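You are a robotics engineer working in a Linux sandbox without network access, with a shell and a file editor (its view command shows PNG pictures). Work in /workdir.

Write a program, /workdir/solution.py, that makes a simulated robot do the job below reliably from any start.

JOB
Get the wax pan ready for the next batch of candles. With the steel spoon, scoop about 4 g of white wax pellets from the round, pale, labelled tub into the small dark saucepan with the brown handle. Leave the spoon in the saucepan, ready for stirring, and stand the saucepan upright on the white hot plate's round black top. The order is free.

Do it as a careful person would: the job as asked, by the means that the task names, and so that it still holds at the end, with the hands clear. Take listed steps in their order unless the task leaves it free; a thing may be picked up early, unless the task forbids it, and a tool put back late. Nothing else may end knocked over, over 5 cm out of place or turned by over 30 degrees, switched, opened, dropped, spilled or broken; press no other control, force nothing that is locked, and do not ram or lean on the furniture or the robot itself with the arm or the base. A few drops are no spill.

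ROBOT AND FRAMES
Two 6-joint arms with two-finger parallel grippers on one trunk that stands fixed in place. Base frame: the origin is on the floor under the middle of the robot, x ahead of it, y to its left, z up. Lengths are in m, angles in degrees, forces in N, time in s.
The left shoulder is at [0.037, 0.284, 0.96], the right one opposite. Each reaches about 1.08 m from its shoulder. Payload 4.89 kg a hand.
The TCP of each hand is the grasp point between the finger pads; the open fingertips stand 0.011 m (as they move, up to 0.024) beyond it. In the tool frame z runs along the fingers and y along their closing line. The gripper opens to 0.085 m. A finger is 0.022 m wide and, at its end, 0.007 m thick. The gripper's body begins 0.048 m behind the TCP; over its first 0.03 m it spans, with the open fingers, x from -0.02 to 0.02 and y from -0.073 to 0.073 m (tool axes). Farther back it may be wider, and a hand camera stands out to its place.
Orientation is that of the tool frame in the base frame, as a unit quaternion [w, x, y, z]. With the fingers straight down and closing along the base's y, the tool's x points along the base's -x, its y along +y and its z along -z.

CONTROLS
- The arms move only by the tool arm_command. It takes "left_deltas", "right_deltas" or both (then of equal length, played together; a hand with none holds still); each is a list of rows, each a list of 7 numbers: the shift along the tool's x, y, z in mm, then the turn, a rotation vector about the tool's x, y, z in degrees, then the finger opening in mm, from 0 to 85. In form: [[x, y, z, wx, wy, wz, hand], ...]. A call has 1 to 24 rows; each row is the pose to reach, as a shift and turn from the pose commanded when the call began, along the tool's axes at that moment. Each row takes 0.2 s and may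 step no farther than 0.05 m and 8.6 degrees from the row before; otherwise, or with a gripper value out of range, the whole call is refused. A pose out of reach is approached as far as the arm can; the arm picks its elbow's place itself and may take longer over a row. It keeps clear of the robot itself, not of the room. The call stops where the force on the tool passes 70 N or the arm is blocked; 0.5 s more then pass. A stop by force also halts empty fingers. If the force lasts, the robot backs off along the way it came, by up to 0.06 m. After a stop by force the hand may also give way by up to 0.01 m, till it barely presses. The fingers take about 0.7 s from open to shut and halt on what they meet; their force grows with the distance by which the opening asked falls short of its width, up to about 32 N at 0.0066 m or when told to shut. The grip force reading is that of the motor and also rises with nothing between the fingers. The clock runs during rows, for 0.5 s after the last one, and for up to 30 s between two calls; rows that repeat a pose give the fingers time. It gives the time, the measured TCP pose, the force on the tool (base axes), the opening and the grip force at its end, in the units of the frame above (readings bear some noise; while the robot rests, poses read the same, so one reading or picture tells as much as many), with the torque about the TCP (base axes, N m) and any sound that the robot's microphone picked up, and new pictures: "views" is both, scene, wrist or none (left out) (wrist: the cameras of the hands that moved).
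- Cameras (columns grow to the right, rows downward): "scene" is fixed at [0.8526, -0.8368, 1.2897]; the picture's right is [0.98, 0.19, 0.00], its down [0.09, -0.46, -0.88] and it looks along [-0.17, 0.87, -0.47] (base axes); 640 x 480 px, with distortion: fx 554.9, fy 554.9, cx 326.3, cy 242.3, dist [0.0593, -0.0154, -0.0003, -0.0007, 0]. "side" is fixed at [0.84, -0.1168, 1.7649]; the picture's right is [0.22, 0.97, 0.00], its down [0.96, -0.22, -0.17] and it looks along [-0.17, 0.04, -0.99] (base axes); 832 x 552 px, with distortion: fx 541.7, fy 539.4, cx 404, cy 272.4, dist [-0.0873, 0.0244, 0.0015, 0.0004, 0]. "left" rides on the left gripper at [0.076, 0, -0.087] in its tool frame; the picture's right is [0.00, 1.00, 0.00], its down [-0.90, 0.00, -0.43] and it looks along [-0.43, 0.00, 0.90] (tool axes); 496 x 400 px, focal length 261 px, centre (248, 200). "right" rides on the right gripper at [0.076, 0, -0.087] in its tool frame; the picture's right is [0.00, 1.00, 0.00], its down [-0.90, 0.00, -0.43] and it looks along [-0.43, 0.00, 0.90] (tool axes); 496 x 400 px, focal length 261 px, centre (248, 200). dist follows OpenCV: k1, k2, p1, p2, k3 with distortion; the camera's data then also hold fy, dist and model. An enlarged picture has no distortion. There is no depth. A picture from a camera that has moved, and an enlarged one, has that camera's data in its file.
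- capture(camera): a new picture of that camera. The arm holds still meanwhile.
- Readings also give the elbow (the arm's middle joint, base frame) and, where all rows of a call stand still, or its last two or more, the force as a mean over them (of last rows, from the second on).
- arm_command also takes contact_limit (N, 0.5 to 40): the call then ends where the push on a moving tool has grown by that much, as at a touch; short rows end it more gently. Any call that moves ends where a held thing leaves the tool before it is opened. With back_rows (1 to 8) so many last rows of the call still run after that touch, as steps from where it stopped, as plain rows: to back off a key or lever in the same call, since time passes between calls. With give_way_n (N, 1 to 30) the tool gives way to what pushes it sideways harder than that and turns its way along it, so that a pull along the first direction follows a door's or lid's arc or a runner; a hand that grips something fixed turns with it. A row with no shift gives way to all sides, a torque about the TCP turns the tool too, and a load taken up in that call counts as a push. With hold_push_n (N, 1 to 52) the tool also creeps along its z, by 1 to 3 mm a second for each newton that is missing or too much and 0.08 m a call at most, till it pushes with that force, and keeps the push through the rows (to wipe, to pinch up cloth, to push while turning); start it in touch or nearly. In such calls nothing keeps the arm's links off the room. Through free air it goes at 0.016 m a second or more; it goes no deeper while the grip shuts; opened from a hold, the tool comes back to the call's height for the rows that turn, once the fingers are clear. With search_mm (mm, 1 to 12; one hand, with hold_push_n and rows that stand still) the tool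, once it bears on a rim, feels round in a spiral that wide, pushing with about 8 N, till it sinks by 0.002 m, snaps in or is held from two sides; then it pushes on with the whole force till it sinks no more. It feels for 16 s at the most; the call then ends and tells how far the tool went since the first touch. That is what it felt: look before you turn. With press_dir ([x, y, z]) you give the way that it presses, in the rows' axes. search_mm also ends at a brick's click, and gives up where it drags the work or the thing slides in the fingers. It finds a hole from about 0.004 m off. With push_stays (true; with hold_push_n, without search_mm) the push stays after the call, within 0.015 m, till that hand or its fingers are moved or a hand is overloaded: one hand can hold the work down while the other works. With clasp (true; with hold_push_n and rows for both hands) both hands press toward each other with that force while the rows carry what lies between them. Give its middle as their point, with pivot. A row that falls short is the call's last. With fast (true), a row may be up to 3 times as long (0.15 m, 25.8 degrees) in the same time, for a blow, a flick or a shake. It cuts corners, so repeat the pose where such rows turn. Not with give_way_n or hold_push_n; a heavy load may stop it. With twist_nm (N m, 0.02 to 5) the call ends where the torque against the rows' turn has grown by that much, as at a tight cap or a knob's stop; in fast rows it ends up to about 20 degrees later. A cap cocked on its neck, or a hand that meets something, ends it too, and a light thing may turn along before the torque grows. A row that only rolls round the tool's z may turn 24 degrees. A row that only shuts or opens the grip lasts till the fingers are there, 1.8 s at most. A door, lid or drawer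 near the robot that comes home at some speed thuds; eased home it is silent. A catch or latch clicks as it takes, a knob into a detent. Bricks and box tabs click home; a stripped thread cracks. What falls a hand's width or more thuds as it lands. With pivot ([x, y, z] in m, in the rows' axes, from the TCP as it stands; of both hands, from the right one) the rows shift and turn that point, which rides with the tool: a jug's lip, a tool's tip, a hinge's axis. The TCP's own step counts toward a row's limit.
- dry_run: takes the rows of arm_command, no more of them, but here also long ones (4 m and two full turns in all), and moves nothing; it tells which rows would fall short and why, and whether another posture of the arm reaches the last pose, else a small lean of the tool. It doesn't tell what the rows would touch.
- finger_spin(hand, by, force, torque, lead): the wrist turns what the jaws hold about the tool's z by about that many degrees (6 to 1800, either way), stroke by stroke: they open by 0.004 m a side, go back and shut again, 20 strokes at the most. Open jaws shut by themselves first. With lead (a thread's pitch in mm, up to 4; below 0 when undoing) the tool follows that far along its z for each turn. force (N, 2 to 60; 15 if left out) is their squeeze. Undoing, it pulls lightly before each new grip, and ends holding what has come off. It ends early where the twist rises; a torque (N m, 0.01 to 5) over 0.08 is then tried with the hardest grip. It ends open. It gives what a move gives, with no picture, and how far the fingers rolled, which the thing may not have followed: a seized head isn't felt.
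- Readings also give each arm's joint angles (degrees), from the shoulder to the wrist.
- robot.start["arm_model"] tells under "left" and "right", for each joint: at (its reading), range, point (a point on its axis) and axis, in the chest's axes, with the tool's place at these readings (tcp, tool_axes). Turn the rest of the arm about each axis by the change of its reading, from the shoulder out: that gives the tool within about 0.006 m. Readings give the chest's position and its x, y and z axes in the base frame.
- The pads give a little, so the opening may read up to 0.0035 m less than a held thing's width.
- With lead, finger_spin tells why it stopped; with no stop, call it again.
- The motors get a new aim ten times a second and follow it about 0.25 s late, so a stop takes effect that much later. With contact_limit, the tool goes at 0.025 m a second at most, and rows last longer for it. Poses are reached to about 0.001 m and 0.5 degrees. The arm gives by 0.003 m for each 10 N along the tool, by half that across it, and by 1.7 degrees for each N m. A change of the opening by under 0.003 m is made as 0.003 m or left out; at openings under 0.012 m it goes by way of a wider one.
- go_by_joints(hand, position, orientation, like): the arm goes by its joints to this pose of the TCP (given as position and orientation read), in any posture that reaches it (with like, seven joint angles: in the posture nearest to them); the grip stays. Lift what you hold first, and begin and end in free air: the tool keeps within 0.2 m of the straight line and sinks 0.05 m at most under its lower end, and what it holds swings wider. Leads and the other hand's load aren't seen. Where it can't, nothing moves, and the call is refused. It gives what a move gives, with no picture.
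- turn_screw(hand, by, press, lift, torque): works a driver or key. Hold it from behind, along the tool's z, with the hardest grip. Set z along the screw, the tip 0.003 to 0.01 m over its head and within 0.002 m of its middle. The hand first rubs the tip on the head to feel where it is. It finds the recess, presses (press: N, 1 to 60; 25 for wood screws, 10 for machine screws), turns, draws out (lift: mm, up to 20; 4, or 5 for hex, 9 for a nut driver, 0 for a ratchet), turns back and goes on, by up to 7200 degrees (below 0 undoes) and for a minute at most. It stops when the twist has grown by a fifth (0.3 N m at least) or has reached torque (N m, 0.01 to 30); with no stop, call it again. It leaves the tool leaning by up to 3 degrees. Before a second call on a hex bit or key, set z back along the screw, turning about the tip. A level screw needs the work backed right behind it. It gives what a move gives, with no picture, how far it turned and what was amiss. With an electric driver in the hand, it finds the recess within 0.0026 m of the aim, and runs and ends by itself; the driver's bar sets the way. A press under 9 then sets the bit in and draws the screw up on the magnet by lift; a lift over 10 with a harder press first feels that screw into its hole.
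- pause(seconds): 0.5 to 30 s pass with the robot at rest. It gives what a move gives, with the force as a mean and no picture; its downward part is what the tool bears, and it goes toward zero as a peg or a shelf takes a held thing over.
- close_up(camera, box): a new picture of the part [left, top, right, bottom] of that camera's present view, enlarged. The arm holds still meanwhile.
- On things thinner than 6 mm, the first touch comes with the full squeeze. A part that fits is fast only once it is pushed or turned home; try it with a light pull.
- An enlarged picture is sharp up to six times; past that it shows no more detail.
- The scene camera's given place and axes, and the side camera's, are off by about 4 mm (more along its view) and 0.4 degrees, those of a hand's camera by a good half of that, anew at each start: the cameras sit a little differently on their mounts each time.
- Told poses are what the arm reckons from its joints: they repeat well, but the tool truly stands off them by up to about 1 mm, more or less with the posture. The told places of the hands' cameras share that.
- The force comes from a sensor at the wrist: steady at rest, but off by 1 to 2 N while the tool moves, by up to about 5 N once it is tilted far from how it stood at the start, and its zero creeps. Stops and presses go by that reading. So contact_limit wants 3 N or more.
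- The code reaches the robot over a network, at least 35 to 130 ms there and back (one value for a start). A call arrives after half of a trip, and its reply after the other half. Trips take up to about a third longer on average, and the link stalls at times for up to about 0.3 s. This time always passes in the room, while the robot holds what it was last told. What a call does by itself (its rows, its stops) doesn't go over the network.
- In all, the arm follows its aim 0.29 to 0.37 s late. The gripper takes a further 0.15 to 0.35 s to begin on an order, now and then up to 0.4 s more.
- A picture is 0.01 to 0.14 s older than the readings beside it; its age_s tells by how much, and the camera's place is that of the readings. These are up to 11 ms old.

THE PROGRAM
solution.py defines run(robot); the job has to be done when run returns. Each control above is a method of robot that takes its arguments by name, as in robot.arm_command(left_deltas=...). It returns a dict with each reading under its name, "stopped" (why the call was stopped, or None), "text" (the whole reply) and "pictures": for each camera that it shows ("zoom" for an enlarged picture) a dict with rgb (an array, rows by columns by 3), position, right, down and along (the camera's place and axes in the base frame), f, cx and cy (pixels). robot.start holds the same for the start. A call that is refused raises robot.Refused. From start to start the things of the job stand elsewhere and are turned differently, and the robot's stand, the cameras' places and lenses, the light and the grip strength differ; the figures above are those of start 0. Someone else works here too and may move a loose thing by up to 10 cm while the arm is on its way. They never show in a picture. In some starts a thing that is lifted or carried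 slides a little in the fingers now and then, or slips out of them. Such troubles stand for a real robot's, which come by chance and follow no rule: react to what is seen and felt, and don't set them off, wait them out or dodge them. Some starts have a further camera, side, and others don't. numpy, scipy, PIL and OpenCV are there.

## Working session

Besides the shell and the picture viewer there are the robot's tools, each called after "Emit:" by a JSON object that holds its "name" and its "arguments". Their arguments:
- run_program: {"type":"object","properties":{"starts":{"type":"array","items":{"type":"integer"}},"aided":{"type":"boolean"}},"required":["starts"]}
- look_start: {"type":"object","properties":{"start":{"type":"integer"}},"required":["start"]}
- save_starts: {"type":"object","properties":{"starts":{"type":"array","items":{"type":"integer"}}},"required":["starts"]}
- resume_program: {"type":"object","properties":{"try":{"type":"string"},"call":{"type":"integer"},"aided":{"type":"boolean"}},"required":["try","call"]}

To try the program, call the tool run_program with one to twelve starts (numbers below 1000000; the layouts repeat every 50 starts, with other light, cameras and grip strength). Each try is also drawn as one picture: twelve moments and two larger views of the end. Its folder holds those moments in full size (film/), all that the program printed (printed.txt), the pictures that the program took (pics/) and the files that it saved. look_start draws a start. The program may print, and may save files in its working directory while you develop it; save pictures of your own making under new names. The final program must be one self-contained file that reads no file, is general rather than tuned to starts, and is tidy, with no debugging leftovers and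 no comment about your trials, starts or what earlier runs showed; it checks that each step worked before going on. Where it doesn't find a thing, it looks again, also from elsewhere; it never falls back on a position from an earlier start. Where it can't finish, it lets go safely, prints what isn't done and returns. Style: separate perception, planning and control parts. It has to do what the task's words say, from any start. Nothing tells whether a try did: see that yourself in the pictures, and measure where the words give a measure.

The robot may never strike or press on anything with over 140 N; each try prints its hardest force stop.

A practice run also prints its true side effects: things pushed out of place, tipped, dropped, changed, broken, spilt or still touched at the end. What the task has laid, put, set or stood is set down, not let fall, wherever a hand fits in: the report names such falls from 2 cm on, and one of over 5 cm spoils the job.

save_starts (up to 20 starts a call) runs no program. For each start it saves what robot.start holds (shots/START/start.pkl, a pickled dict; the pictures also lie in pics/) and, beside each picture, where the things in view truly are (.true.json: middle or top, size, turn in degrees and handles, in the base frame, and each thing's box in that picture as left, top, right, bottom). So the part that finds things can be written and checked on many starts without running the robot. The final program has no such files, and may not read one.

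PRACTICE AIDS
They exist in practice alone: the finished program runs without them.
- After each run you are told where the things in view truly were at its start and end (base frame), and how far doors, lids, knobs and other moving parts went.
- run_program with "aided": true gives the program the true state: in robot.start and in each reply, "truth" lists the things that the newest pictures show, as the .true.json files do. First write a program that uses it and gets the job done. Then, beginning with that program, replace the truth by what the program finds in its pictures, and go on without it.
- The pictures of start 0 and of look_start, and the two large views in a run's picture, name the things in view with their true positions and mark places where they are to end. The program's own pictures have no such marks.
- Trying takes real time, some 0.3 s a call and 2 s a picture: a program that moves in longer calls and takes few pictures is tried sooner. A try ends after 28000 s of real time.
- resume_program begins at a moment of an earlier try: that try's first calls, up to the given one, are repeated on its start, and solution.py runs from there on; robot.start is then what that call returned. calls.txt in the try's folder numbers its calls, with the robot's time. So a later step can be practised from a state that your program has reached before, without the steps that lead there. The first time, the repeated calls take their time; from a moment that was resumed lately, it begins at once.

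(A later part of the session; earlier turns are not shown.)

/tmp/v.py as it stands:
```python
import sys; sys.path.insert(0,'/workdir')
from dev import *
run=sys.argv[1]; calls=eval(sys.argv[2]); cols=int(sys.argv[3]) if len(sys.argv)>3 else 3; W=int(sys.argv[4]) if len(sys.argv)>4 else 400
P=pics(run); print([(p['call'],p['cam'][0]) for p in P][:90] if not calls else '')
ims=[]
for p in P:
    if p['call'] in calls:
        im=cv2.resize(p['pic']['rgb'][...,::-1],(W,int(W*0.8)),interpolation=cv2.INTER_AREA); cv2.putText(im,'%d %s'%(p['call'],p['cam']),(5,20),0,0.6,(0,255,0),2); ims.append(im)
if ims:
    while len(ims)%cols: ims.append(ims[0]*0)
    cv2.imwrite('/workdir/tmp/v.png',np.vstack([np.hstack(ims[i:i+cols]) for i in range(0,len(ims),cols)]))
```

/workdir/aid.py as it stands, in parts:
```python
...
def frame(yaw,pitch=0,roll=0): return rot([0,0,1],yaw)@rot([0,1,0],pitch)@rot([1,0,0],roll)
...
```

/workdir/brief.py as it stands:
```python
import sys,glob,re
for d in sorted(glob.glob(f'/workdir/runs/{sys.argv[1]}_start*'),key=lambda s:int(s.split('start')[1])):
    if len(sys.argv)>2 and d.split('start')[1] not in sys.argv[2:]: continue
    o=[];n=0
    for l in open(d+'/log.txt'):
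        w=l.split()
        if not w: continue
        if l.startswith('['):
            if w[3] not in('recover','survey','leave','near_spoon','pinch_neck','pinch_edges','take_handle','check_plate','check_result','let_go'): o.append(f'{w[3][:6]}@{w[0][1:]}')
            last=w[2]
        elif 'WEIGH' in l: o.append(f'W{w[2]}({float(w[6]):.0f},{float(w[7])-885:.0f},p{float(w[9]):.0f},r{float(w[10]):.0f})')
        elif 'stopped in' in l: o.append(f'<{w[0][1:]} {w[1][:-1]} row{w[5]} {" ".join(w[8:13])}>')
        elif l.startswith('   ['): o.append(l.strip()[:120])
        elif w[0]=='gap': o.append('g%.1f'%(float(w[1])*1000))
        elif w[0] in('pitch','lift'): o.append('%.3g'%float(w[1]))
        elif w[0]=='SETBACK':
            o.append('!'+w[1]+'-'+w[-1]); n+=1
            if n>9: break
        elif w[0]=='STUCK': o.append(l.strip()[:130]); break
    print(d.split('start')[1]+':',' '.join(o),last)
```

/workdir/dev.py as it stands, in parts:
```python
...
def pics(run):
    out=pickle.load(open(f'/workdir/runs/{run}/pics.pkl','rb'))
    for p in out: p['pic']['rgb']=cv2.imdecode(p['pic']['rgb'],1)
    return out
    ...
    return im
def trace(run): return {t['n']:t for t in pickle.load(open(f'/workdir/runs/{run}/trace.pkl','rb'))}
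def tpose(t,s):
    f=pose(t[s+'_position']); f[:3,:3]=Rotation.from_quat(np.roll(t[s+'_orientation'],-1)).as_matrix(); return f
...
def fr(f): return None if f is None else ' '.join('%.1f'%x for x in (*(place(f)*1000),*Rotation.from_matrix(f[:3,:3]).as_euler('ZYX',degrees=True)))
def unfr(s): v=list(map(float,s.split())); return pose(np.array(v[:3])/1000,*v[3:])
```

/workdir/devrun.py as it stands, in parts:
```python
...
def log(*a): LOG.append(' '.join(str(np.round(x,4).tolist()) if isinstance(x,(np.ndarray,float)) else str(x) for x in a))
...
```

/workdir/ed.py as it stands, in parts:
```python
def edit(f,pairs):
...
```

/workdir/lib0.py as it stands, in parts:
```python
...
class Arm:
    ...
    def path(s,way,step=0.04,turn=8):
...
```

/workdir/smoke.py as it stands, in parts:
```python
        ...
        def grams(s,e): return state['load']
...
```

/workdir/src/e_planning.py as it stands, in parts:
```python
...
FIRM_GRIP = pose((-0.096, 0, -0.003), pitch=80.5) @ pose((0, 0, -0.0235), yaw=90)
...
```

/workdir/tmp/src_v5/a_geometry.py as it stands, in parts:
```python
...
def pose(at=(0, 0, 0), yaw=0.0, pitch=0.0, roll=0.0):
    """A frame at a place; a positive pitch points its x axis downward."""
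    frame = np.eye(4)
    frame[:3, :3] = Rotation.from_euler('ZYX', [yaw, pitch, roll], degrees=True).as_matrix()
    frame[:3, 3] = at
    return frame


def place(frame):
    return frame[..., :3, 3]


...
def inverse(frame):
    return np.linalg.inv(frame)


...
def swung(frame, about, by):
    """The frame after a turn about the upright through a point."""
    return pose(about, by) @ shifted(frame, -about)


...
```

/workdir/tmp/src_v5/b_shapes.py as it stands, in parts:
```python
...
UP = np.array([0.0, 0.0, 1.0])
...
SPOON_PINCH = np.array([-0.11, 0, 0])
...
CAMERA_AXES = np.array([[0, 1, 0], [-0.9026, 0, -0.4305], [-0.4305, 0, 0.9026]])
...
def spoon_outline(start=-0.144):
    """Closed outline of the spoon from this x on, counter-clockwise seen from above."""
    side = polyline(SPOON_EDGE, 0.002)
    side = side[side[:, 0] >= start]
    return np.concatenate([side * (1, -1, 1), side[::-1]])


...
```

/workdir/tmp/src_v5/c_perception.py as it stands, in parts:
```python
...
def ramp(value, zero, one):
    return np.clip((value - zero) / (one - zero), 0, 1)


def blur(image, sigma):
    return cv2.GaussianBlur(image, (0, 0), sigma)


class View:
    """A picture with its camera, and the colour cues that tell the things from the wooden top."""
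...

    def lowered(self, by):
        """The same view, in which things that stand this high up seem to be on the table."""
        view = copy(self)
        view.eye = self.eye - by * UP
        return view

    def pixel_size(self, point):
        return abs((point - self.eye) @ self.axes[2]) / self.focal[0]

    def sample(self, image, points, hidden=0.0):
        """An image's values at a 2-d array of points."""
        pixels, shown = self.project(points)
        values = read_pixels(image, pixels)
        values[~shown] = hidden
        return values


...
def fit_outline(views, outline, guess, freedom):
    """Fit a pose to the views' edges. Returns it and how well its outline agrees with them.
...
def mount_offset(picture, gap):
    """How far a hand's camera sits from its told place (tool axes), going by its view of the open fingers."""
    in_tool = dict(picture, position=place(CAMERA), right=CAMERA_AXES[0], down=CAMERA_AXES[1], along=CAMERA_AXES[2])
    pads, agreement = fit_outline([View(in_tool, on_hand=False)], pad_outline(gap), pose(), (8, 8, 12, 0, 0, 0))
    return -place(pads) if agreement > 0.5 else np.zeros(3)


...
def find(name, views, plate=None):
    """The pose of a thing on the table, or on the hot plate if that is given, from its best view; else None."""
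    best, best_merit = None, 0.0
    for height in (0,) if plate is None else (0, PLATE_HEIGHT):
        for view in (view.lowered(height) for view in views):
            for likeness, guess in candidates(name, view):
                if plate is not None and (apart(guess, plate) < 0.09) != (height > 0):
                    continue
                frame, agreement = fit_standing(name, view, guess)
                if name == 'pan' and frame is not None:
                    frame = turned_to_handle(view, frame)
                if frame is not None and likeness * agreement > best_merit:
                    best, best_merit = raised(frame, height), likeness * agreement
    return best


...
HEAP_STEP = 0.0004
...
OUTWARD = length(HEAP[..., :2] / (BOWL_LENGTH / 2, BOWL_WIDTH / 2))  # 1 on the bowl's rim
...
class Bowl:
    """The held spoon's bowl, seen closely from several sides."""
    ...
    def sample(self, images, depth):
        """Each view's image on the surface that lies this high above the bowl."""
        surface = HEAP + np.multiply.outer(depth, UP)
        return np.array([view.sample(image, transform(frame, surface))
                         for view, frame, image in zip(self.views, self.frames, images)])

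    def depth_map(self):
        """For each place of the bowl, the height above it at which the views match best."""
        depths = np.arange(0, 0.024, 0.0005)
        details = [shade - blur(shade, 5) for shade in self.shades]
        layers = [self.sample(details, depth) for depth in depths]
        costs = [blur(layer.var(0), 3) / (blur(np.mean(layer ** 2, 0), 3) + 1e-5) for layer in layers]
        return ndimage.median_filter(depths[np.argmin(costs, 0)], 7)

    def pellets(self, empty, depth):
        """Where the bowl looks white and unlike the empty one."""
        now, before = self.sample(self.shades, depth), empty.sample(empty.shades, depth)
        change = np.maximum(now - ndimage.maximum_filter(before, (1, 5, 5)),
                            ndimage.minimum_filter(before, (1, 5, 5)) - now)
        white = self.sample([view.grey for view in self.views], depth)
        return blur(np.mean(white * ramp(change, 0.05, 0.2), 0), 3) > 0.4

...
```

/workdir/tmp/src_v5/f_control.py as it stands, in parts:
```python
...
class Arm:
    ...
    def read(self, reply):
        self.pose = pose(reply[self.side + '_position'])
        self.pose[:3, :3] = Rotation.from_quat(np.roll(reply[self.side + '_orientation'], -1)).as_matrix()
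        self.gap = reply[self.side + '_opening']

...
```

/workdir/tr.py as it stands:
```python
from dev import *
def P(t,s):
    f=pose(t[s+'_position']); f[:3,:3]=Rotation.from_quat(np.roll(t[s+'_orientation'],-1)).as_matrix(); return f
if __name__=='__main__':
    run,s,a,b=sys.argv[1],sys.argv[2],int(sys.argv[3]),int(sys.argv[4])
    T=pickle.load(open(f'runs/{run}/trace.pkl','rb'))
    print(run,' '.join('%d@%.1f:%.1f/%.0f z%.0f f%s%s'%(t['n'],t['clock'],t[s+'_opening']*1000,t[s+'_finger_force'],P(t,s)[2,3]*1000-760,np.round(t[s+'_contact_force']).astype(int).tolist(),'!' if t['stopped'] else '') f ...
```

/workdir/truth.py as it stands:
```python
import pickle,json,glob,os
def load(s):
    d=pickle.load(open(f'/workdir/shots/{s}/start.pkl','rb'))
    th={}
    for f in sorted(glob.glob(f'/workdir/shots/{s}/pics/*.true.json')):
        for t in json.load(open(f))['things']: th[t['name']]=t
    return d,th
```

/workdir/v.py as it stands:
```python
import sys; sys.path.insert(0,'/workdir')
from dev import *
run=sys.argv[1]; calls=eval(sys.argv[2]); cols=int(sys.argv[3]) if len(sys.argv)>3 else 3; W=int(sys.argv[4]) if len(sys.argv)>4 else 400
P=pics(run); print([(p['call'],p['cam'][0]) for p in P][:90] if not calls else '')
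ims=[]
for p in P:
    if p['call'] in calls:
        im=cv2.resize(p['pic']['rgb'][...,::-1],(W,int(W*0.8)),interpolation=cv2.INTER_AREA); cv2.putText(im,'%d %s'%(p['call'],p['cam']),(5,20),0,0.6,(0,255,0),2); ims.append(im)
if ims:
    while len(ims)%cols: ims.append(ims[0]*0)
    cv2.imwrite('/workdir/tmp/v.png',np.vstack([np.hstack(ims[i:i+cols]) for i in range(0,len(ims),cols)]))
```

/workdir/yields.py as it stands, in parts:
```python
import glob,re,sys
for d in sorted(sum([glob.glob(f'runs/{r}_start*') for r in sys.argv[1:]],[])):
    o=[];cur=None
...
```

Emit:
{"name": "run_program", "arguments": {"starts": [1,35,34,9,2], "aided": true}}

```text
start 1: the program ran to its end; ended at 340 s after 207 calls; force stops 0; side effects: spoon is still touched; something was spilt; picture: runs/033_start1/film.png
truly, at the start (base frame, m): steel spoon middle [0.835, -0.109, 0.769], turned -89.0 degrees; wax pellet tub middle [0.767, -0.27, 0.798], turned -172.0 degrees; wax pan middle [0.635, 0.223, 0.793], turned 3.0 degrees; hot plate ring top [0.905, 0.047, 0.826], turned -90.0 degrees
truly, at the end (base frame, m): steel spoon middle [0.773, -0.329, 0.932], turned -80.0 degrees; wax pellet tub middle [0.763, -0.263, 0.798], turned -174.0 degrees; wax pan middle [0.635, 0.223, 0.793], turned 3.0 degrees; hot plate ring top [0.905, 0.047, 0.826], turned -90.0 degrees; foil mould middle [0.921, -0.341, 0.767], turned 58.0 degrees; hot plate knob middle [0.817, 0.018, 0.792], turned to -0.0 degrees (shut 0.0, open 240.0); wax-filled foil mould middle [0.919, -0.154, 0.767], turned 93.0 degrees; foil mould middle [0.998, -0.331, 0.767], turned -81.0 degrees; foil mould middle [0.996, -0.29, 0.767], turned -119.0 degrees; foil mould middle [0.956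, -0.136, 0.767], turned 129.0 degrees; hot plate middle [0.9, 0.049, 0.794], turned -87.0 degrees; foil mould middle [0.971, -0.089, 0.767], turned 145.0 degrees; foil mould middle [0.979, -0.182, 0.767], turned -69.0 degrees; foil mould middle [1.034, -0.273, 0.767], turned 138.0 degrees; square felt mat middle [0.908, 0.05, 0.761], its own corners [[0.815, 0.143, 0.761], [0.818, -0.044, 0.761], [1.0, -0.042, 0.761], [0.998, 0.145, 0.761]], 100% lying open; foil mould middle [1.003, -0.115, 0.767], turned -135.0 degrees
truly, parts that move: hot plate knob turns from 0 (shut) to 240 (open) degrees: 0 at the start, 0 to 0 on the way, -0 at the end
ok

start 35: the program ran to its end; ended at 371 s after 217 calls; force stops 0; side effects: spoon is still touched; something was spilt; picture: runs/033_start35/film.png
truly, at the start (base frame, m): steel spoon middle [0.925, -0.092, 0.769], turned -89.0 degrees; wax pellet tub middle [0.73, -0.257, 0.798], turned 36.0 degrees; wax pan middle [0.755, -0.01, 0.793], turned -40.0 degrees; hot plate ring top [0.994, 0.065, 0.826], turned -90.0 degrees; foil mould middle [1.012, -0.324, 0.767], turned 58.0 degrees
truly, at the end (base frame, m): steel spoon middle [0.74, -0.307, 0.932], turned -80.0 degrees; wax pellet tub middle [0.729, -0.241, 0.798], turned 36.0 degrees; wax pan middle [0.7, 0.073, 0.793], turned 109.0 degrees; hot plate ring top [0.994, 0.065, 0.826], turned -90.0 degrees; foil mould middle [1.012, -0.324, 0.767], turned 58.0 degrees; hot plate knob middle [0.907, 0.035, 0.792], turned to -0.0 degrees (shut 0.0, open 240.0); wax-filled foil mould middle [1.009, -0.136, 0.767], turned 93.0 degrees; foil mould middle [1.089, -0.313, 0.767], turned -81.0 degrees; foil mould middle [1.087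, -0.272, 0.767], turned -118.0 degrees; hot plate middle [0.989, 0.066, 0.794], turned -87.0 degrees; foil mould middle [1.046, -0.118, 0.767], turned 129.0 degrees; foil mould middle [1.069, -0.164, 0.767], turned -69.0 degrees; square felt mat middle [0.998, 0.068, 0.761], its own corners [[0.904, 0.161, 0.761], [0.907, -0.027, 0.761], [1.089, -0.024, 0.761], [1.086, 0.163, 0.761]], 100% lying open; foil mould middle [1.061, -0.071, 0.767], turned 145.0 degrees; foil mould middle [1.125, -0.255, 0.767], turned 138.0 degrees; foil mould middle [1.113, -0.177, 0.767], turned 56.0 degrees
truly, parts that move: hot plate knob turns from 0 (shut) to 240 (open) degrees: 0 at the start, 0 to 0 on the way, -0 at the end
ok

start 34: the program ran to its end; ended at 317 s after 193 calls; force stops 0; side effects: spoon was dropped, not set down; picture: runs/033_start34/film.png
truly, at the start (base frame, m): steel spoon middle [0.883, -0.034, 0.769], turned -85.0 degrees; wax pellet tub middle [0.768, -0.073, 0.798], turned -109.0 degrees; wax pan middle [0.704, 0.452, 0.793], turned 94.0 degrees; hot plate ring top [0.939, 0.127, 0.826], turned -85.0 degrees; hot plate knob middle [0.854, 0.091, 0.792], turned to 0.0 degrees (shut 0.0, open 240.0)
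truly, at the end (base frame, m): steel spoon middle [0.795, -0.099, 0.834], turned -48.0 degrees; wax pellet tub middle [0.769, -0.062, 0.798], turned -110.0 degrees; wax pan middle [0.704, 0.452, 0.793], turned 94.0 degrees; hot plate ring top [0.939, 0.127, 0.826], turned -85.0 degrees; hot plate knob middle [0.854, 0.091, 0.792], turned to -0.0 degrees (shut 0.0, open 240.0); hot plate middle [0.934, 0.128, 0.794], turned -83.0 degrees; wax-filled foil mould middle [0.97, -0.072, 0.767], turned 98.0 degrees; foil mould middle [0.987, -0.259, 0.767], turned 63.0 degrees; square felt mat middle [0.943, 0.13, 0.761], its own corners [[0.842, 0.215, 0.761], [0.86, 0.029, 0.761], [1.041, 0.046, 0.761], [1.024, 0.232, 0.761]], 100% lying open; foil mould middle [1.005, -0.051, 0.767], turned 133.0 degrees; foil mould middle [1.031, -0.095, 0.767], turned -64.0 degrees; foil mould middle [1.058, -0.201, 0.767], turned -114.0 degrees; foil mould middle [1.063, -0.242, 0.767], turned -76.0 degrees; foil mould middle [1.016, -0.003, 0.767], turned 150.0 degrees; foil mould middle [1.062, -0.067, 0.767], turned -82.0 degrees; foil mould middle [1.077, -0.105, 0.767], turned 60.0 degrees
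truly, parts that move: hot plate knob turns from 0 (shut) to 240 (open) degrees: 0 at the start, 0 to 0 on the way, -0 at the end
The spoon slipped out of the fingers; looking again.
Stopping: the left arm was held up (stopped in row 1 (right hand): the held thing left the tool; the commanded pose is now the measured one).
Not done: the pellets in the pan; the spoon in the pan; the pan on the hot plate.

start 9: the program ran to its end; ended at 328 s after 206 calls; force stops 0; side effects: spoon is still touched; something was spilt; picture: runs/033_start9/film.png
truly, at the start (base frame, m): steel spoon middle [0.865, -0.242, 0.769], turned -94.0 degrees; wax pellet tub middle [0.617, -0.095, 0.798], turned -101.0 degrees; wax pan middle [0.69, 0.15, 0.793], turned 88.0 degrees; hot plate ring top [0.947, -0.092, 0.826], turned -95.0 degrees; hot plate knob middle [0.858, -0.113, 0.792], turned to 0.0 degrees (shut 0.0, open 240.0); wax-filled foil mould middle [0.945, -0.293, 0.767], turned 88.0 degrees; hot plate middle [0.943, -0.089, 0.794], turned -92.0 degrees
truly, at the end (base frame, m): steel spoon middle [0.623, -0.147, 0.933], turned -81.0 degrees; wax pellet tub middle [0.614, -0.081, 0.798], turned -101.0 degrees; wax pan middle [0.69, 0.15, 0.793], turned 88.0 degrees; hot plate ring top [0.947, -0.092, 0.826], turned -95.0 degrees; hot plate knob middle [0.858, -0.113, 0.792], turned to -0.0 degrees (shut 0.0, open 240.0); hot plate middle [0.943, -0.089, 0.794], turned -92.0 degrees; wax-filled foil mould middle [0.945, -0.293, 0.767], turned 88.0 degrees; square felt mat middle [0.951, -0.089, 0.761], its own corners [[0.866, 0.011, 0.761], [0.853, -0.175, 0.761], [1.035, -0.188, 0.761], [1.048, -0.001, 0.761]], 100% lying open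; foil mould middle [0.984, -0.278, 0.767], turned 124.0 degrees; foil mould middle [1.002, -0.233, 0.767], turned 140.0 degrees; foil mould middle [1.002, -0.326, 0.767], turned -74.0 degrees; foil mould middle [1.032, -0.261, 0.767], turned -139.0 degrees
truly, parts that move: hot plate knob turns from 0 (shut) to 240 (open) degrees: 0 at the start, 0 to 0 on the way, -0 at the end
ok

start 2: the program ran to its end; ended at 402 s after 226 calls; force stops 0; side effects: spoon is still touched; something was spilt; picture: runs/033_start2/film.png
truly, at the start (base frame, m): steel spoon middle [0.829, -0.201, 0.769], turned -96.0 degrees; wax pellet tub middle [0.702, -0.305, 0.798], turned -147.0 degrees; wax pan middle [0.64, -0.029, 0.793], turned -140.0 degrees; hot plate ring top [0.916, -0.054, 0.826], turned -97.0 degrees
truly, at the end (base frame, m): steel spoon middle [0.71, -0.371, 0.933], turned -80.0 degrees; wax pellet tub middle [0.7, -0.304, 0.798], turned -148.0 degrees; wax pan middle [0.661, 0.055, 0.793], turned 110.0 degrees; hot plate ring top [0.916, -0.054, 0.826], turned -97.0 degrees; foil mould middle [0.886, -0.442, 0.767], turned 51.0 degrees; hot plate knob middle [0.826, -0.072, 0.792], turned to -0.0 degrees (shut 0.0, open 240.0); foil mould middle [0.964, -0.441, 0.767], turned -88.0 degrees; foil mould middle [0.967, -0.4, 0.767], turned -125.0 degrees; wax-filled foil mould middle [0.906, -0.255, 0.767], turned 86.0 degrees; foil mould middle [0.962, -0.29, 0.767], turned -76.0 degrees; hot plate middle [0.912, -0.052, 0.794], turned -94.0 degrees; foil mould middle [1.007, -0.387, 0.767], turned 131.0 degrees; foil mould middle [0.946, -0.242, 0.767], turned 122.0 degrees; foil mould middle [1.005, -0.309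, 0.767], turned 49.0 degrees; square felt mat middle [0.921, -0.051, 0.761], its own corners [[0.839, 0.052, 0.761], [0.819, -0.134, 0.761], [1.0, -0.154, 0.761], [1.02, 0.032, 0.761]], 100% lying open; foil mould middle [0.998, -0.268, 0.767], turned -94.0 degrees
truly, parts that move: hot plate knob turns from 0 (shut) to 240 (open) degrees: 0 at the start, 0 to 0 on the way, -0 at the end
ok
```

```bash
cd /workdir; cat > ex.py <<'E'
import glob,re,sys
for d in sorted(glob.glob(f'runs/{sys.argv[1]}_start*')):
    o=[];cur='';dr=0
    for l in open(d+'/log.txt'):
        w=l.split()
        if w[:1]==['yaw']: cur='y'+w[1]
        elif w[:1]==['pitch']: cur='s%.0f'%float(w[1])
        elif w[:1]==['OLD']: cur='old'
        elif w[:1]==['TAG']: o.append(w[1])
        elif w[:1]==['SETBACK']: o.append('!'+w[1]+'-'+w[-1])
        elif w[:1]==['STUCK']: o.append(l[:60])
        elif w[:2]==['track','tub'] and 'None' not in l.split('true')[0]: v=eval(re.search(r'\[.*?\]',l).group()); dr=(v[0]**2+v[1]**2)**.5
        elif 'WEIGH' in l: o.append(f"{cur}{'/%.0f'%dr if cur[:1]=='y' else ''}={w[2]}({w[4][1:]})"+(w[0] if len(sys.argv)>2 else '')); cur=''
    print(d.split('start')[1]+':',*o)
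E
python ex.py 033; python brief.py 033 34 | sed 's/W[^ ]*//g'; python tr.py 033_start34 right 185 193; python v.py 033_start1 "[]" | cut -c300-700
```

```text
1: =0.00(.89) old=0.00(.92) y100/1=5.12(.56) old=5.65(.68) s45=3.83(.53) y100/1=6.33(.56) s46=5.40(.51) old=5.56(.67) y75/0=5.84(.50) old=6.15(.67) s47=6.39(.47) y100/2=6.61(.52) y110/4=6.05(.53)
2: =0.00(.88) old=0.00(.90) y100/1=4.95(.57) old=5.09(.68) s45=4.80(.57) y100/0=4.63(.48) s46=4.28(.54) old=4.91(.61) y75/1=5.06(.53) old=4.92(.62) s47=3.38(.57) y100/0=5.20(.54) y110/2=4.17(.46)
34: =0.00(.92) old=0.00(.91) y100/2=5.81(.45) old=5.58(.58) s45=4.70(.53) y100/3=5.80(.57) s46=5.55(.53) old=6.07(.62) y75/3=4.78(.53) old=5.39(.63) s47=2.95(.62) !spoon-fingers STUCK the left arm was held up (stopped in row 1 (right hand
35: =0.00(.87) old=0.00(.96) y100/4=4.91(.49) old=5.24(.62) s45=4.02(.50) y100/3=4.72(.40) s46=4.42(.44) old=4.68(.60) y75/3=6.40(.50) old=6.43(.60) s47=5.20(.48) y100/4=5.45(.51) y110/4=5.55(.54)
9: =0.00(.95) old=0.00(.94) y100/2=3.71(.55) old=4.90(.71) s45=3.82(.63) y100/2=3.86(.61) s46=3.39(.60) old=4.42(.67) y75/1=5.24(.57) old=5.38(.64) s47=3.83(.55) y100/3=5.31(.55) y110/3=5.49(.59)
34: locate@10 park_s@16 g13.6 locate@27 hand_o@33 g13.6 take_f@42 g2.4   scoop@68   45 shed@95  scoop@105  46 shed@121   scoop@140   47 shed@167  scoop@177 !spoon-fingers locate@192 <193 t=316.7 row1 the held thing left the> <TUCK th rowheld in row 1 (right hand):> r=840]
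033_start34 186@312.7:0.8/34 z193 f[-2, 1, -2]
), (86, 'z'), (88, 'z'), (90, 'z'), (93, 'r'), (97, 'r'), (99, 'z'), (101, 'z'), (103, 'z'), (105, 'r'), (113, 'r'), (115, 'z'), (117, 'z'), (119, 'z'), (123, 'r'), (125, 'z'), (127, 'z'), (129, 'z'), (133, 'z'), (135, 'z'), (137, 'z'), (140, 'r'), (148, 'r'), (150, 'z'), (152, 'z'), (154, 'z'), (158, 'z'), (160, 'z'), (162, 'z'), (165, 'r'), (169, 'r'), (171, 'z'), (173, 'z'), (175, 'z'), (177, 'r
```

```bash
cd /workdir && python tr.py 033_start34 right 60 187 | sed 's/@[0-9.]*//g; s/ z[0-9]*//g'; grep WEIGH runs/033_start34/log.txt | cut -c1-90 | awk '{print $1,$6,$7,$8,$9,$10,$11}' | tr '\n' ';'; python - <<'E'
import sys; sys.path.insert(0,'/workdir')
from dev import *
P=[p for p in pics('033_start9') if p['cam']=='zoom']; Q=[p for p in pics('033_start34')]
print(P[0]['pic']['rgb'].shape,[(p['call'],p['cam'][0]) for p in Q[-6:]])
ims=[cv2.resize(p['pic']['rgb'][...,::-1],(496,400),interpolation=cv2.INTER_AREA) for p in (P[1],P[7],P[10],Q[-4],Q[-3],Q[-1])]
cv2.imwrite('tmp/v.png',np.vstack([np.hstack(ims[:3]),np.hstack(ims[3:])]))
E
```

```text
033_start34 61:2.4/35 f[-2, 2, -2] 69:2.4/36 f[-2, 1, -1] 73:2.4/36 f[0, 0, -1] 74:2.4/36 f[-2, 1, -2] 75:2.4/35 f[-2, 1, -2] 77:2.4/35 f[-2, 1, -2] 86:2.4/36 f[-2, 1, -2] 94:2.4/36 f[-2, 1, -2] 96:2.4/36 f[-1, 0, -2] 97:2.4/36 f[-2, 1, -2] 98:2.4/36 f[-2, 1, -2] 106:2.4/36 f[-1, 1, -1] 110:2.4/35 f[0, 0, -1] 111:2.4/36 f[-2, 1, -2] 112:2.4/35 f[-2, 1, -2] 114:2.4/36 f[-2, 1, -2] 122:2.4/35 f[-1, 0, -2] 123:2.4/35 f[-2, 1, -2] 124:2.4/36 f[-2, 1, -2] 133:2.4/36 f[-2, 1, -2] 141:2.4/35 f[-2, 1, -2] 145:2.0/35 f[-1, 0, -1] 146:2.0/35 f[-2, 1, -2] 147:2.0/36 f[-2, 1, -3] 149:2.0/35 f[-2, 1, -2] 158:1.2/34 f[-2, 1, -2] 166:1.2/34 f[-2, 1, -2] 168:1.2/34 f[-1, 0, -1] 169:1.2/34 f[-2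, 1, -2] 170:1.2/35 f[-2, 1, -2] 178:1.2/34 f[-2, 1, -1] 182:1.2/34 f[-1, 0, -1] 183:0.8/34 f[-2, 1, -2] 184:0.8/33 f[-2, 1, -1] 186:0.8/34 f[-2, 1, -2]
[59] 769.1 -77.9 904.0 100.0 27.3 0.4;[67] 701.0 -121.6 881.0 89.9 26.3 -0.4;[84] 769.9 -81.9 904.8 99.9 27.0 -1.5;[92] 701.0 -119.7 882.1 90.3 26.4 0.9;[105] 770.6 -79.3 909.8 101.9 27.2 1.3;[121] 769.5 -78.4 906.2 100.4 26.8 0.1;[131] 769.4 -76.6 905.1 99.7 26.8 0.2;[139] 700.5 -120.4 881.0 90.0 26.7 0.6;[156] 769.4 -76.0 907.2 103.7 25.2 8.6;[164] 699.4 -122.5 876.2 94.1 31.9 3.1;[177] 770.6 -73.8 902.6 103.3 31.0 0.2;(400, 496, 3) [(175, 'z'), (177, 'z'), (179, 'r'), (187, 'r'), (189, 'z'), (191, 'z')]
```

View /workdir/tmp/v.png

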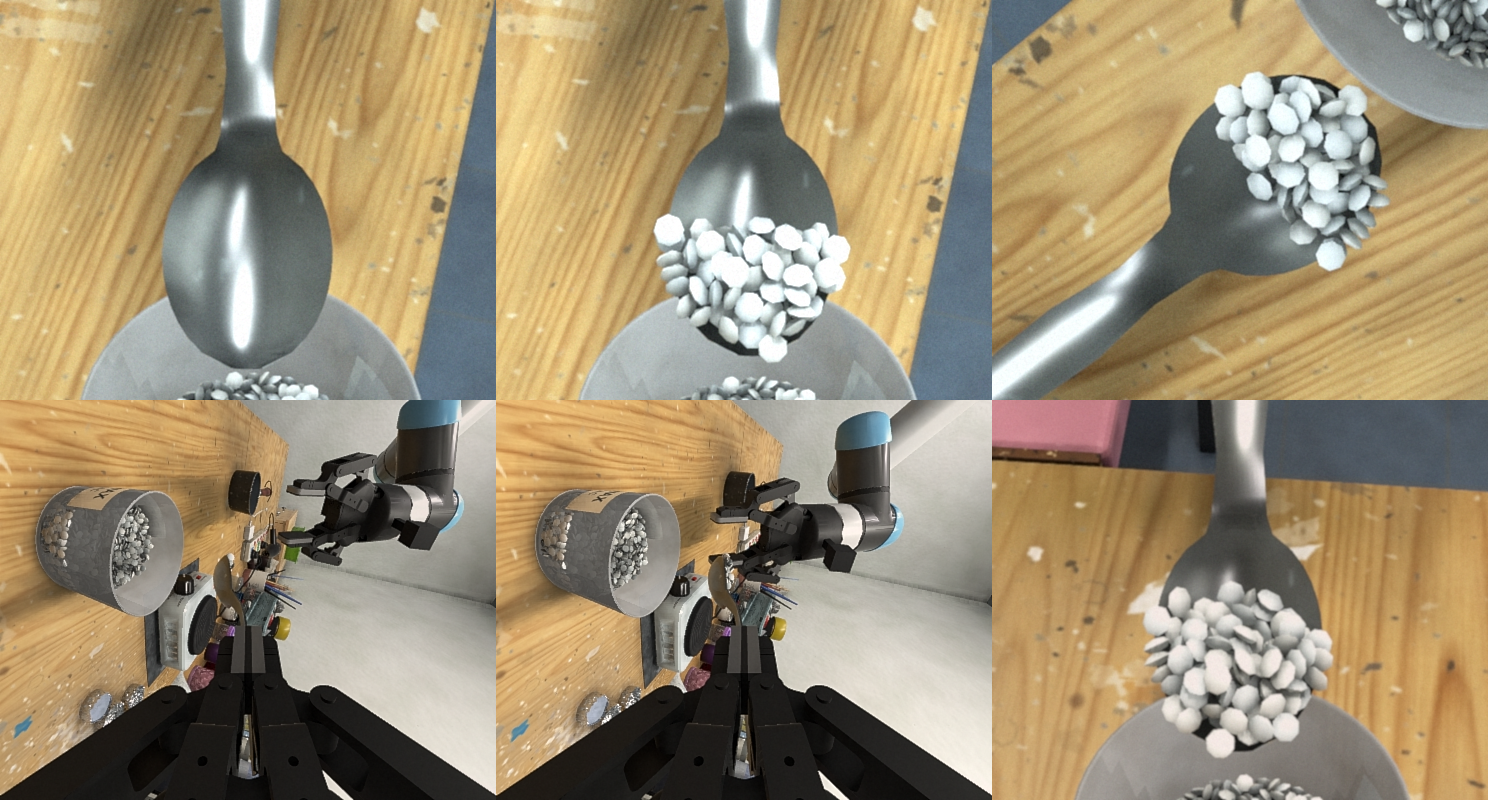

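```bash
cd /workdir && cat > gaps.py <<'E'
from dev import *
import re
for d in sorted(sum([glob.glob(f'runs/{r}_start*') for r in sys.argv[1:]],[])):
    try: T=pickle.load(open(d+'/trace.pkl','rb'))
    except Exception: continue
    steps=[(int(m.group(1)),m.group(2)) for m in re.finditer(r'^\[(\d+) t=\d+ r=\d+\] (\w+)',open(d+'/log.txt').read(),re.M)]
    o=[];last=None;F=None
    for t in T:
        if 'right_opening' not in t: continue
        g=round(t['right_opening']*1000,1)
        if g<4 and (last is None or abs(g-last)>0.15):
            st=[s for s in steps if s[0]<t['n']][-1]
            o.append('%.1f'%g+('' if last is None or last>4 else '@%s+%d'%(st[1][:5],t['n']-st[0]))); F=F or t['right_finger_force']
        if last is None or abs(g-last)>0.15: last=g
    print(d[5:].replace('_start',':'),'F%.0f'%(F or 0),*o,end=' | ')
E
python gaps.py 028 029 030 031 032 033
```

```text
028:1 F32 2.5 | 028:11 F30 2.4 | 028:12 F30 2.4 0.0@scoop+1 0.0 0.0 | 028:13 F19 0.0 2.2 | 028:14 F22 2.4 2.0 0.4@scoop+37 0.0@scoop+40 | 028:15 F19 0.0 2.4 1.9@scoop+3 0.0@scoop+17 0.0 | 028:16 F0 | 028:17 F33 2.4 | 028:3 F16 2.4 | 028:6 F34 2.3 2.1@scoop+15 0.0@scoop+16 0.0 | 028:7 F14 2.5 | 028:8 F0 | 029:0 F26 2.4 | 029:1 F32 2.5 | 029:2 F30 2.3 | 029:5 F23 2.4 | 030:12 F30 2.4 | 030:13 F17 3.0 2.2@pinch+12 | 030:14 F21 0.0 2.4 | 030:15 F18 2.4 1.6@scoop+2 0.0@scoop+5 1.9 | 030:16 F29 2.3 2.0@serve+4 | 030:2 F30 2.3 | 030:53 F34 2.4 | 030:54 F18 2.4 | 030:57 F20 0.0 0.0 2.3 | 030:58 F32 2.3 | 030:59 F39 2.3 | 030:6 F35 3.2 2.3@pinch+11 | 031:0 F26 2.4 2.4 | 031:1 F32 2.5 | 031:12 F30 2.4 2.4 | 031:13 F19 0.0 | 031:15 F0 | 031:2 F30 2.3 | 031:28 F16 2.4 2.0@shed+5 0.0@serve+4 | 031:3 F17 2.9 2.4@take_+4 0.8@serve+4 0.0@serve+6 | 031:5 F23 2.4 | 031:54 F18 2.4 | 031:6 F33 2.3 | 032:1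 F32 2.5 2.0@scoop+9 0.0@shed+2 | 032:13 F17 2.2 1.9@scoop+2 0.0@scoop+9 2.2 1.9@scoop+2 0.0@scoop+2 2.2 | 032:15 F18 2.4 | 032:18 F32 2.4 | 032:2 F30 2.3 | 032:24 F30 2.4 | 032:29 F23 0.0 2.5 | 032:30 F30 2.8 2.3@take_+4 | 032:31 F26 2.4 2.4 | 032:34 F35 2.4 | 032:35 F28 2.3 | 032:6 F34 2.3 2.3 | 033:1 F32 2.5 | 033:2 F29 2.3 | 033:34 F36 2.4 2.0@scoop+5 1.2@scoop+18 0.8@scoop+6 0.0@scoop+15 | 033:35 F28 2.3 | 033:9 F24 2.6 | 
```

```bash
cd /workdir && cat > t_w.py <<'E'
from dev import *
import re
def groups(run):
    P=[p for p in pics(run)]; M=CAMERA_AXES@mount_offset([p['pic'] for p in P if p['cam']=='left'][0],0.0852); T=trace(run)
    m=mount_offset([p['pic'] for p in P if p['cam']=='left'][0],0.0852)
    Z=[p for p in P if p['cam']=='zoom']; out=[]; old=False
    for l in open(f'runs/{run}/log.txt'):
        if 'OLD' in l: old=True
        if 'WEIGH' in l:
            w=l.split(); n=int(w[0][1:-1]); zs=[z for z in Z if z['call']<=n][-3:]
            out.append(dict(n=n,old=old,pics=[z['pic'] for z in zs],views=[View(z['pic'],offset=tpose(T[z['call']-1],'left')[:3,:3]@m) for z in zs],frame=unfr(' '.join(w[5:11])),hand=tpose(T[n-1],'right'))); old=False
    return out
if __name__=='__main__':
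    rows=[]
    for run,k in (('033_start9',2),('033_start9',6),('033_start35',2)):
        G=groups(run); E={g['old']:Bowl(g['views'],g['frame']) for g in G[:2]}; row=[]
        for g in G[k:k+2]:
            b=Bowl(g['views'],g['frame']); d=b.depth_map(); m=b.pellets(E[g['old']],d)
            print(run,g['n'],g['old'],'%.2f'%b.grams(E[g['old']]),fr(inverse(g['hand']@inverse(FIRM_GRIP))@b.frame),'| empty',fr(inverse(G[g['old']]['hand']@inverse(FIRM_GRIP))@E[g['old']].frame),'area %.0f'%(m.sum()*.16))
            tex=b.sample([p['rgb'][...,::-1].copy() for p in g['pics']],d).mean(0).astype(np.uint8)
            dm=cv2.applyColorMap(np.uint8(d/0.024*255),cv2.COLORMAP_TURBO); dm[~m]//=3
            row+=[tex,dm]
        rows.append(np.hstack(row))
    cv2.imwrite('tmp/v.png',cv2.resize(np.vstack(rows),None,fx=2,fy=2))
E
python t_w.py
```

```text
033_start9 81 False 3.74 2.7 -2.6 -1.5 -0.2 -0.5 -1.4 | empty 3.0 -2.2 -0.7 -0.3 -0.4 -0.3 area 1012
033_start9 89 True 4.95 0.8 -3.4 -0.4 -0.0 2.6 0.1 | empty 0.4 -3.0 -0.6 -0.3 0.3 0.2 area 1147
033_start9 128 False 3.39 3.4 -2.5 0.1 -0.1 0.1 -1.3 | empty 3.0 -2.2 -0.7 -0.3 -0.4 -0.3 area 1015
033_start9 136 True 4.44 0.4 -3.3 -0.4 -0.4 0.6 0.2 | empty 0.4 -3.0 -0.6 -0.3 0.3 0.2 area 1127
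033_start35 92 False 4.90 1.7 0.2 0.1 0.1 0.6 -0.4 | empty 1.6 -0.0 -0.1 0.1 0.5 -0.3 area 1020
033_start35 100 True 5.24 1.6 -0.6 0.3 0.3 0.0 -0.4 | empty 1.2 -1.2 0.3 0.1 -0.1 -0.2 area 1073
```

View /workdir/tmp/v.png

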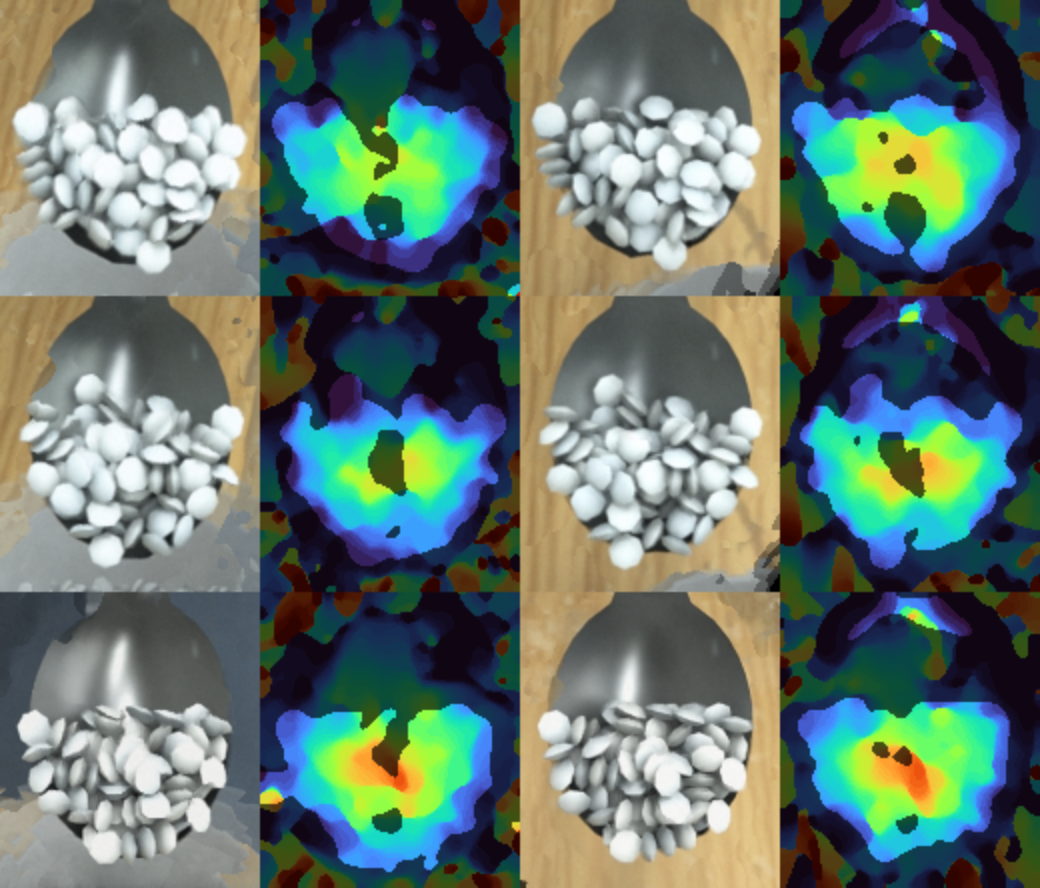

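```bash
cd /workdir && grep -il "pellet" *.py tmp/*.py 2>/dev/null | tr '\n' ' '; ls runs | cut -c1-3 | uniq -c | awk '{printf "%s:%s ", $2,$1}'; grep -h -i "spill\|gram\| g " runs/0[012]*/printed.txt | cut -c1-120 | sort | uniq | head -20; python - <<'E'
import pickle,json,glob
t=json.load(open(glob.glob('/workdir/shots/0/pics/*side.true.json')[0]))
t=t if isinstance(t,list) else list(t.values())[0]
print(sorted({k for x in t for k in x}))
E
```

```text
dev.py devrun.py mv.py solution.py t_w.py 003:1 004:1 005:1 006:1 007:1 008:1 009:1 010:1 011:1 012:1 013:1 014:1 015:1 016:8 017:4 018:1 019:2 020:2 021:2 022:1 023:1 024:4 025:4 026:12 027:3 028:12 029:4 030:12 031:11 032:12 033:5 Done, with about 0.0 g of pellets.
Done, with about 2.7 g of pellets.
Done, with about 2.8 g of pellets.
Done, with about 2.9 g of pellets.
Done, with about 3.4 g of pellets.
Done, with about 3.5 g of pellets.
Done, with about 3.6 g of pellets.
Done, with about 3.7 g of pellets.
Done, with about 3.8 g of pellets.
Done, with about 4.0 g of pellets.
Done, with about 4.1 g of pellets.
Done, with about 4.2 g of pellets.
Done, with about 4.3 g of pellets.
Done, with about 4.4 g of pellets.
Not done: 4 g of pellets in the pan (it has about 0.0 g); the spoon in the pan; the pan on the hot plate.
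Not done: 4 g of pellets in the pan (it has about 4.3 g); the spoon in the pan; the pan on the hot plate.Traceback (most recent call last):
  File "<stdin>", line 4, in <module>
TypeError: 'float' object is not iterable
```

```bash
cd /workdir && for r in 016 017 024 025; do d=$(ls -d runs/${r}_* | head -1); echo == $d; head -c 500 $d/printed.txt; tail -22 $d/solution.py | cut -c1-170 | grep -i "dump\|pour\|table\|def " | head -5; done
```

```text
== runs/016_start10
    t=things(L.last)['wax pan']; pan2=np.array(t['centre']); py=t['yaw']; pan2[:2]-=0.0575*frame(py)[:2,0]; pan2[2]=TABLE
== runs/017_start13
    spot=np.array([T['hot plate ring']['top'][0]-0.23,max(pan[1],T['wax pellet tub']['centre'][1]+0.25),TABLE])
    t=things(L.last)['wax pan']; pan=np.array(t['centre']); py=t['yaw']; pan[:2]-=0.0575*frame(py)[:2,0]; pan[2]=TABLE
== runs/024_start1
CRASH 012)
    ~~~~~~~~~~~~~~^^^^^^^^^^^^
  File "solution.py", line 1327, in new
    if before: before(*a,**k)
               ~~~~~~^^^^^^^^
TypeError: <lambda>() got an unexpected keyword argument 'play'

for m in [m for m in vars(Job) if not m.startswith('_') and m not in ('go','stand_back','sight','undone','hover','tip_spoon','weigh','pinch','touch_table')]:
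def run(robot):
        open('log.txt','w').write('\n'.join(LOG)+'\n'); pickle.dump(PICS,open('pics.pkl','wb'))
== runs/025_start1
The spoon slipped out of the fingers; looking again.
The spoon was not between the fingers; looking again.
The spoon slipped out of the fingers; looking again.
The spoon is no longer in its place; looking again.
The spoon is no longer in its place; looking again.
The spoon is no longer in its place; looking again.
Stopping: found no way to reach the spoon.
Not done: 4 g of pellets in the pan (it has about 0.0 g); the spoon in the pan; the pan on the hot plate.
for m in [m for m in vars(Job) if not m.startswith('_') and m not in ('go','stand_back','sight','undone','hover','tip_spoon','weigh','pinch','touch_table')]:
def run(robot):
        open('log.txt','w').write('\n'.join(LOG)+'\n'); pickle.dump(PICS,open('pics.pkl','wb'))
```

```bash
cd /workdir && cat > t.py <<'E'
from ed import edit
edit('src/c_perception.py',[
(('    def lowered','    def pixel_size'),'''    def within(self, frame):
        """The same view, for points that are given in this frame."""
        view = copy(self)
        view.eye, view.axes = (self.eye - place(frame)) @ frame[:3, :3], self.axes @ frame[:3, :3]
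        return view

'''),("view.lowered(height)","view.within(pose(height * UP))")])
E
python t.py; cat > t_w2.py <<'E'
from t_w import *
FULL=spoon_outline(-0.07); REAR=FULL[FULL[:,0]<-0.012]
def mk(views,frames):
    b=Bowl.__new__(Bowl); b.views=views; b.frames=frames; b.shades=[blur(np.log(v.light),0.8) for v in views]; return b
def gr(b,e):
    d=b.depth_map(); m=b.pellets(e,d); m=cv2.morphologyEx(np.uint8(m&(OUTWARD<1.25)),cv2.MORPH_CLOSE,cv2.getStructuringElement(cv2.MORPH_ELLIPSE,(25,25)))
    return 0.59e6*HEAP_STEP**2*np.sum(d*m*ramp(OUTWARD,1.25,1))
D=[]
for s in (1,2,9,34,35):
    G=groups(f'033_start{s}'); E={}; o=[]
    for g in G:
        k=g['old']
        if k not in E:
            f=g['frame']; V=[v.within(f) for v in g['views']]
            per=[fit_outline([v],spoon_outline(-0.04),pose(),(1.5,1.5,0,0,0,0))[0] for v in V]
            rear=[fit_outline([v],REAR,pose(),(1.5,1.5,0,0,0,0))[0] for v in V]
            E[k]=(inverse(g['hand'])@f,mk(V,per),per,rear); continue
        h,e,per,rear=E[k]; V=[v.within(g['hand']@h) for v in g['views']]
        f,a=max([fit_outline(V,REAR,swung(pose(),SPOON_PINCH,y),(6,8,0,4,0,0)) for y in (0,-6,6)],key=lambda x:x[1])
        r=[fit_outline([v],REAR,f,(1.5,1.5,0,0,0,0))[0] for v in V]
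        dz=((r[2][1,3]-r[0][1,3])-(rear[2][1,3]-rear[0][1,3]))*200/70*1000
        A=gr(mk(V,[p@f for p in per]),e); B=gr(mk(V,[x@inverse(q)@p for x,q,p in zip(r,rear,per)]),e)
        o.append('%s%.2f/%.2f(%.1f a%.1f)'%('o' if k else '',A,B,dz,a))
        if k: D.append((A-last[0],B-last[1]))
        last=A,B
    print(s,*o)
D=np.array(D); print(D.mean(0),D.std(0),np.median(abs(D-np.median(D,0)),0))
E
python t_w2.py
```

```text
1 6.02/6.20(0.6 a0.8) o6.13/6.26(-0.1 a0.8) 4.11/4.75(0.5 a0.8) 7.11/7.92(0.9 a0.8) 6.09/6.39(0.5 a0.8) o6.50/5.95(0.7 a0.8) 7.54/6.96(-0.9 a0.8) o7.10/6.71(0.5 a0.8) 6.58/7.14(0.6 a0.8) 6.99/7.67(0.8 a0.8) 6.30/7.18(1.0 a0.8)
2 5.34/5.56(0.8 a0.8) o4.60/5.35(-1.2 a0.8) 4.80/5.06(0.5 a0.8) 5.47/5.17(-0.4 a0.8) 4.03/4.51(0.9 a0.8) o4.68/4.97(-0.4 a0.8) 4.96/5.73(1.2 a0.8) o4.52/4.93(-0.6 a0.8) 3.31/3.67(0.6 a0.8) 5.60/5.66(0.2 a0.8) 4.06/4.88(1.2 a0.8)
9 3.66/4.35(1.0 a0.9) o6.20/4.92(2.8 a0.9) 4.37/4.15(0.8 a0.9) 4.43/4.48(0.0 a0.9) 4.67/3.80(-1.4 a0.9) o5.33/5.01(0.4 a0.9) 5.49/5.42(0.5 a0.9) o5.75/5.99(-0.1 a0.9) 4.66/4.27(0.6 a0.9) 6.36/5.95(0.2 a0.9) 5.51/5.95(0.6 a0.9)
34 5.23/6.50(2.6 a0.8) o5.38/6.02(0.2 a0.8) 5.90/5.35(-0.8 a0.8) 6.54/6.72(-0.1 a0.8) 4.54/6.01(2.0 a0.8) o5.57/6.11(-0.8 a0.8) 3.77/5.56(2.9 a0.8) o3.80/4.22(-3.0 a0.6) 0.83/2.33(4.5 a0.7)
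35 5.87/5.63(-0.5 a0.8) o5.64/5.51(0.2 a0.9) 4.33/4.76(0.9 a0.8) 4.39/5.45(1.5 a0.8) 3.84/5.07(1.7 a0.8) o5.05/5.14(-0.1 a0.9) 7.21/6.98(-0.4 a0.8) o7.04/6.93(0.2 a0.9) 6.01/6.05(0.0 a0.8) 6.14/6.05(-0.2 a0.8) 6.00/5.97(-0.1 a0.8)
[ 0.33730713 -0.04247998] [0.79413446 0.59485085] [0.50733069 0.39516501]
```

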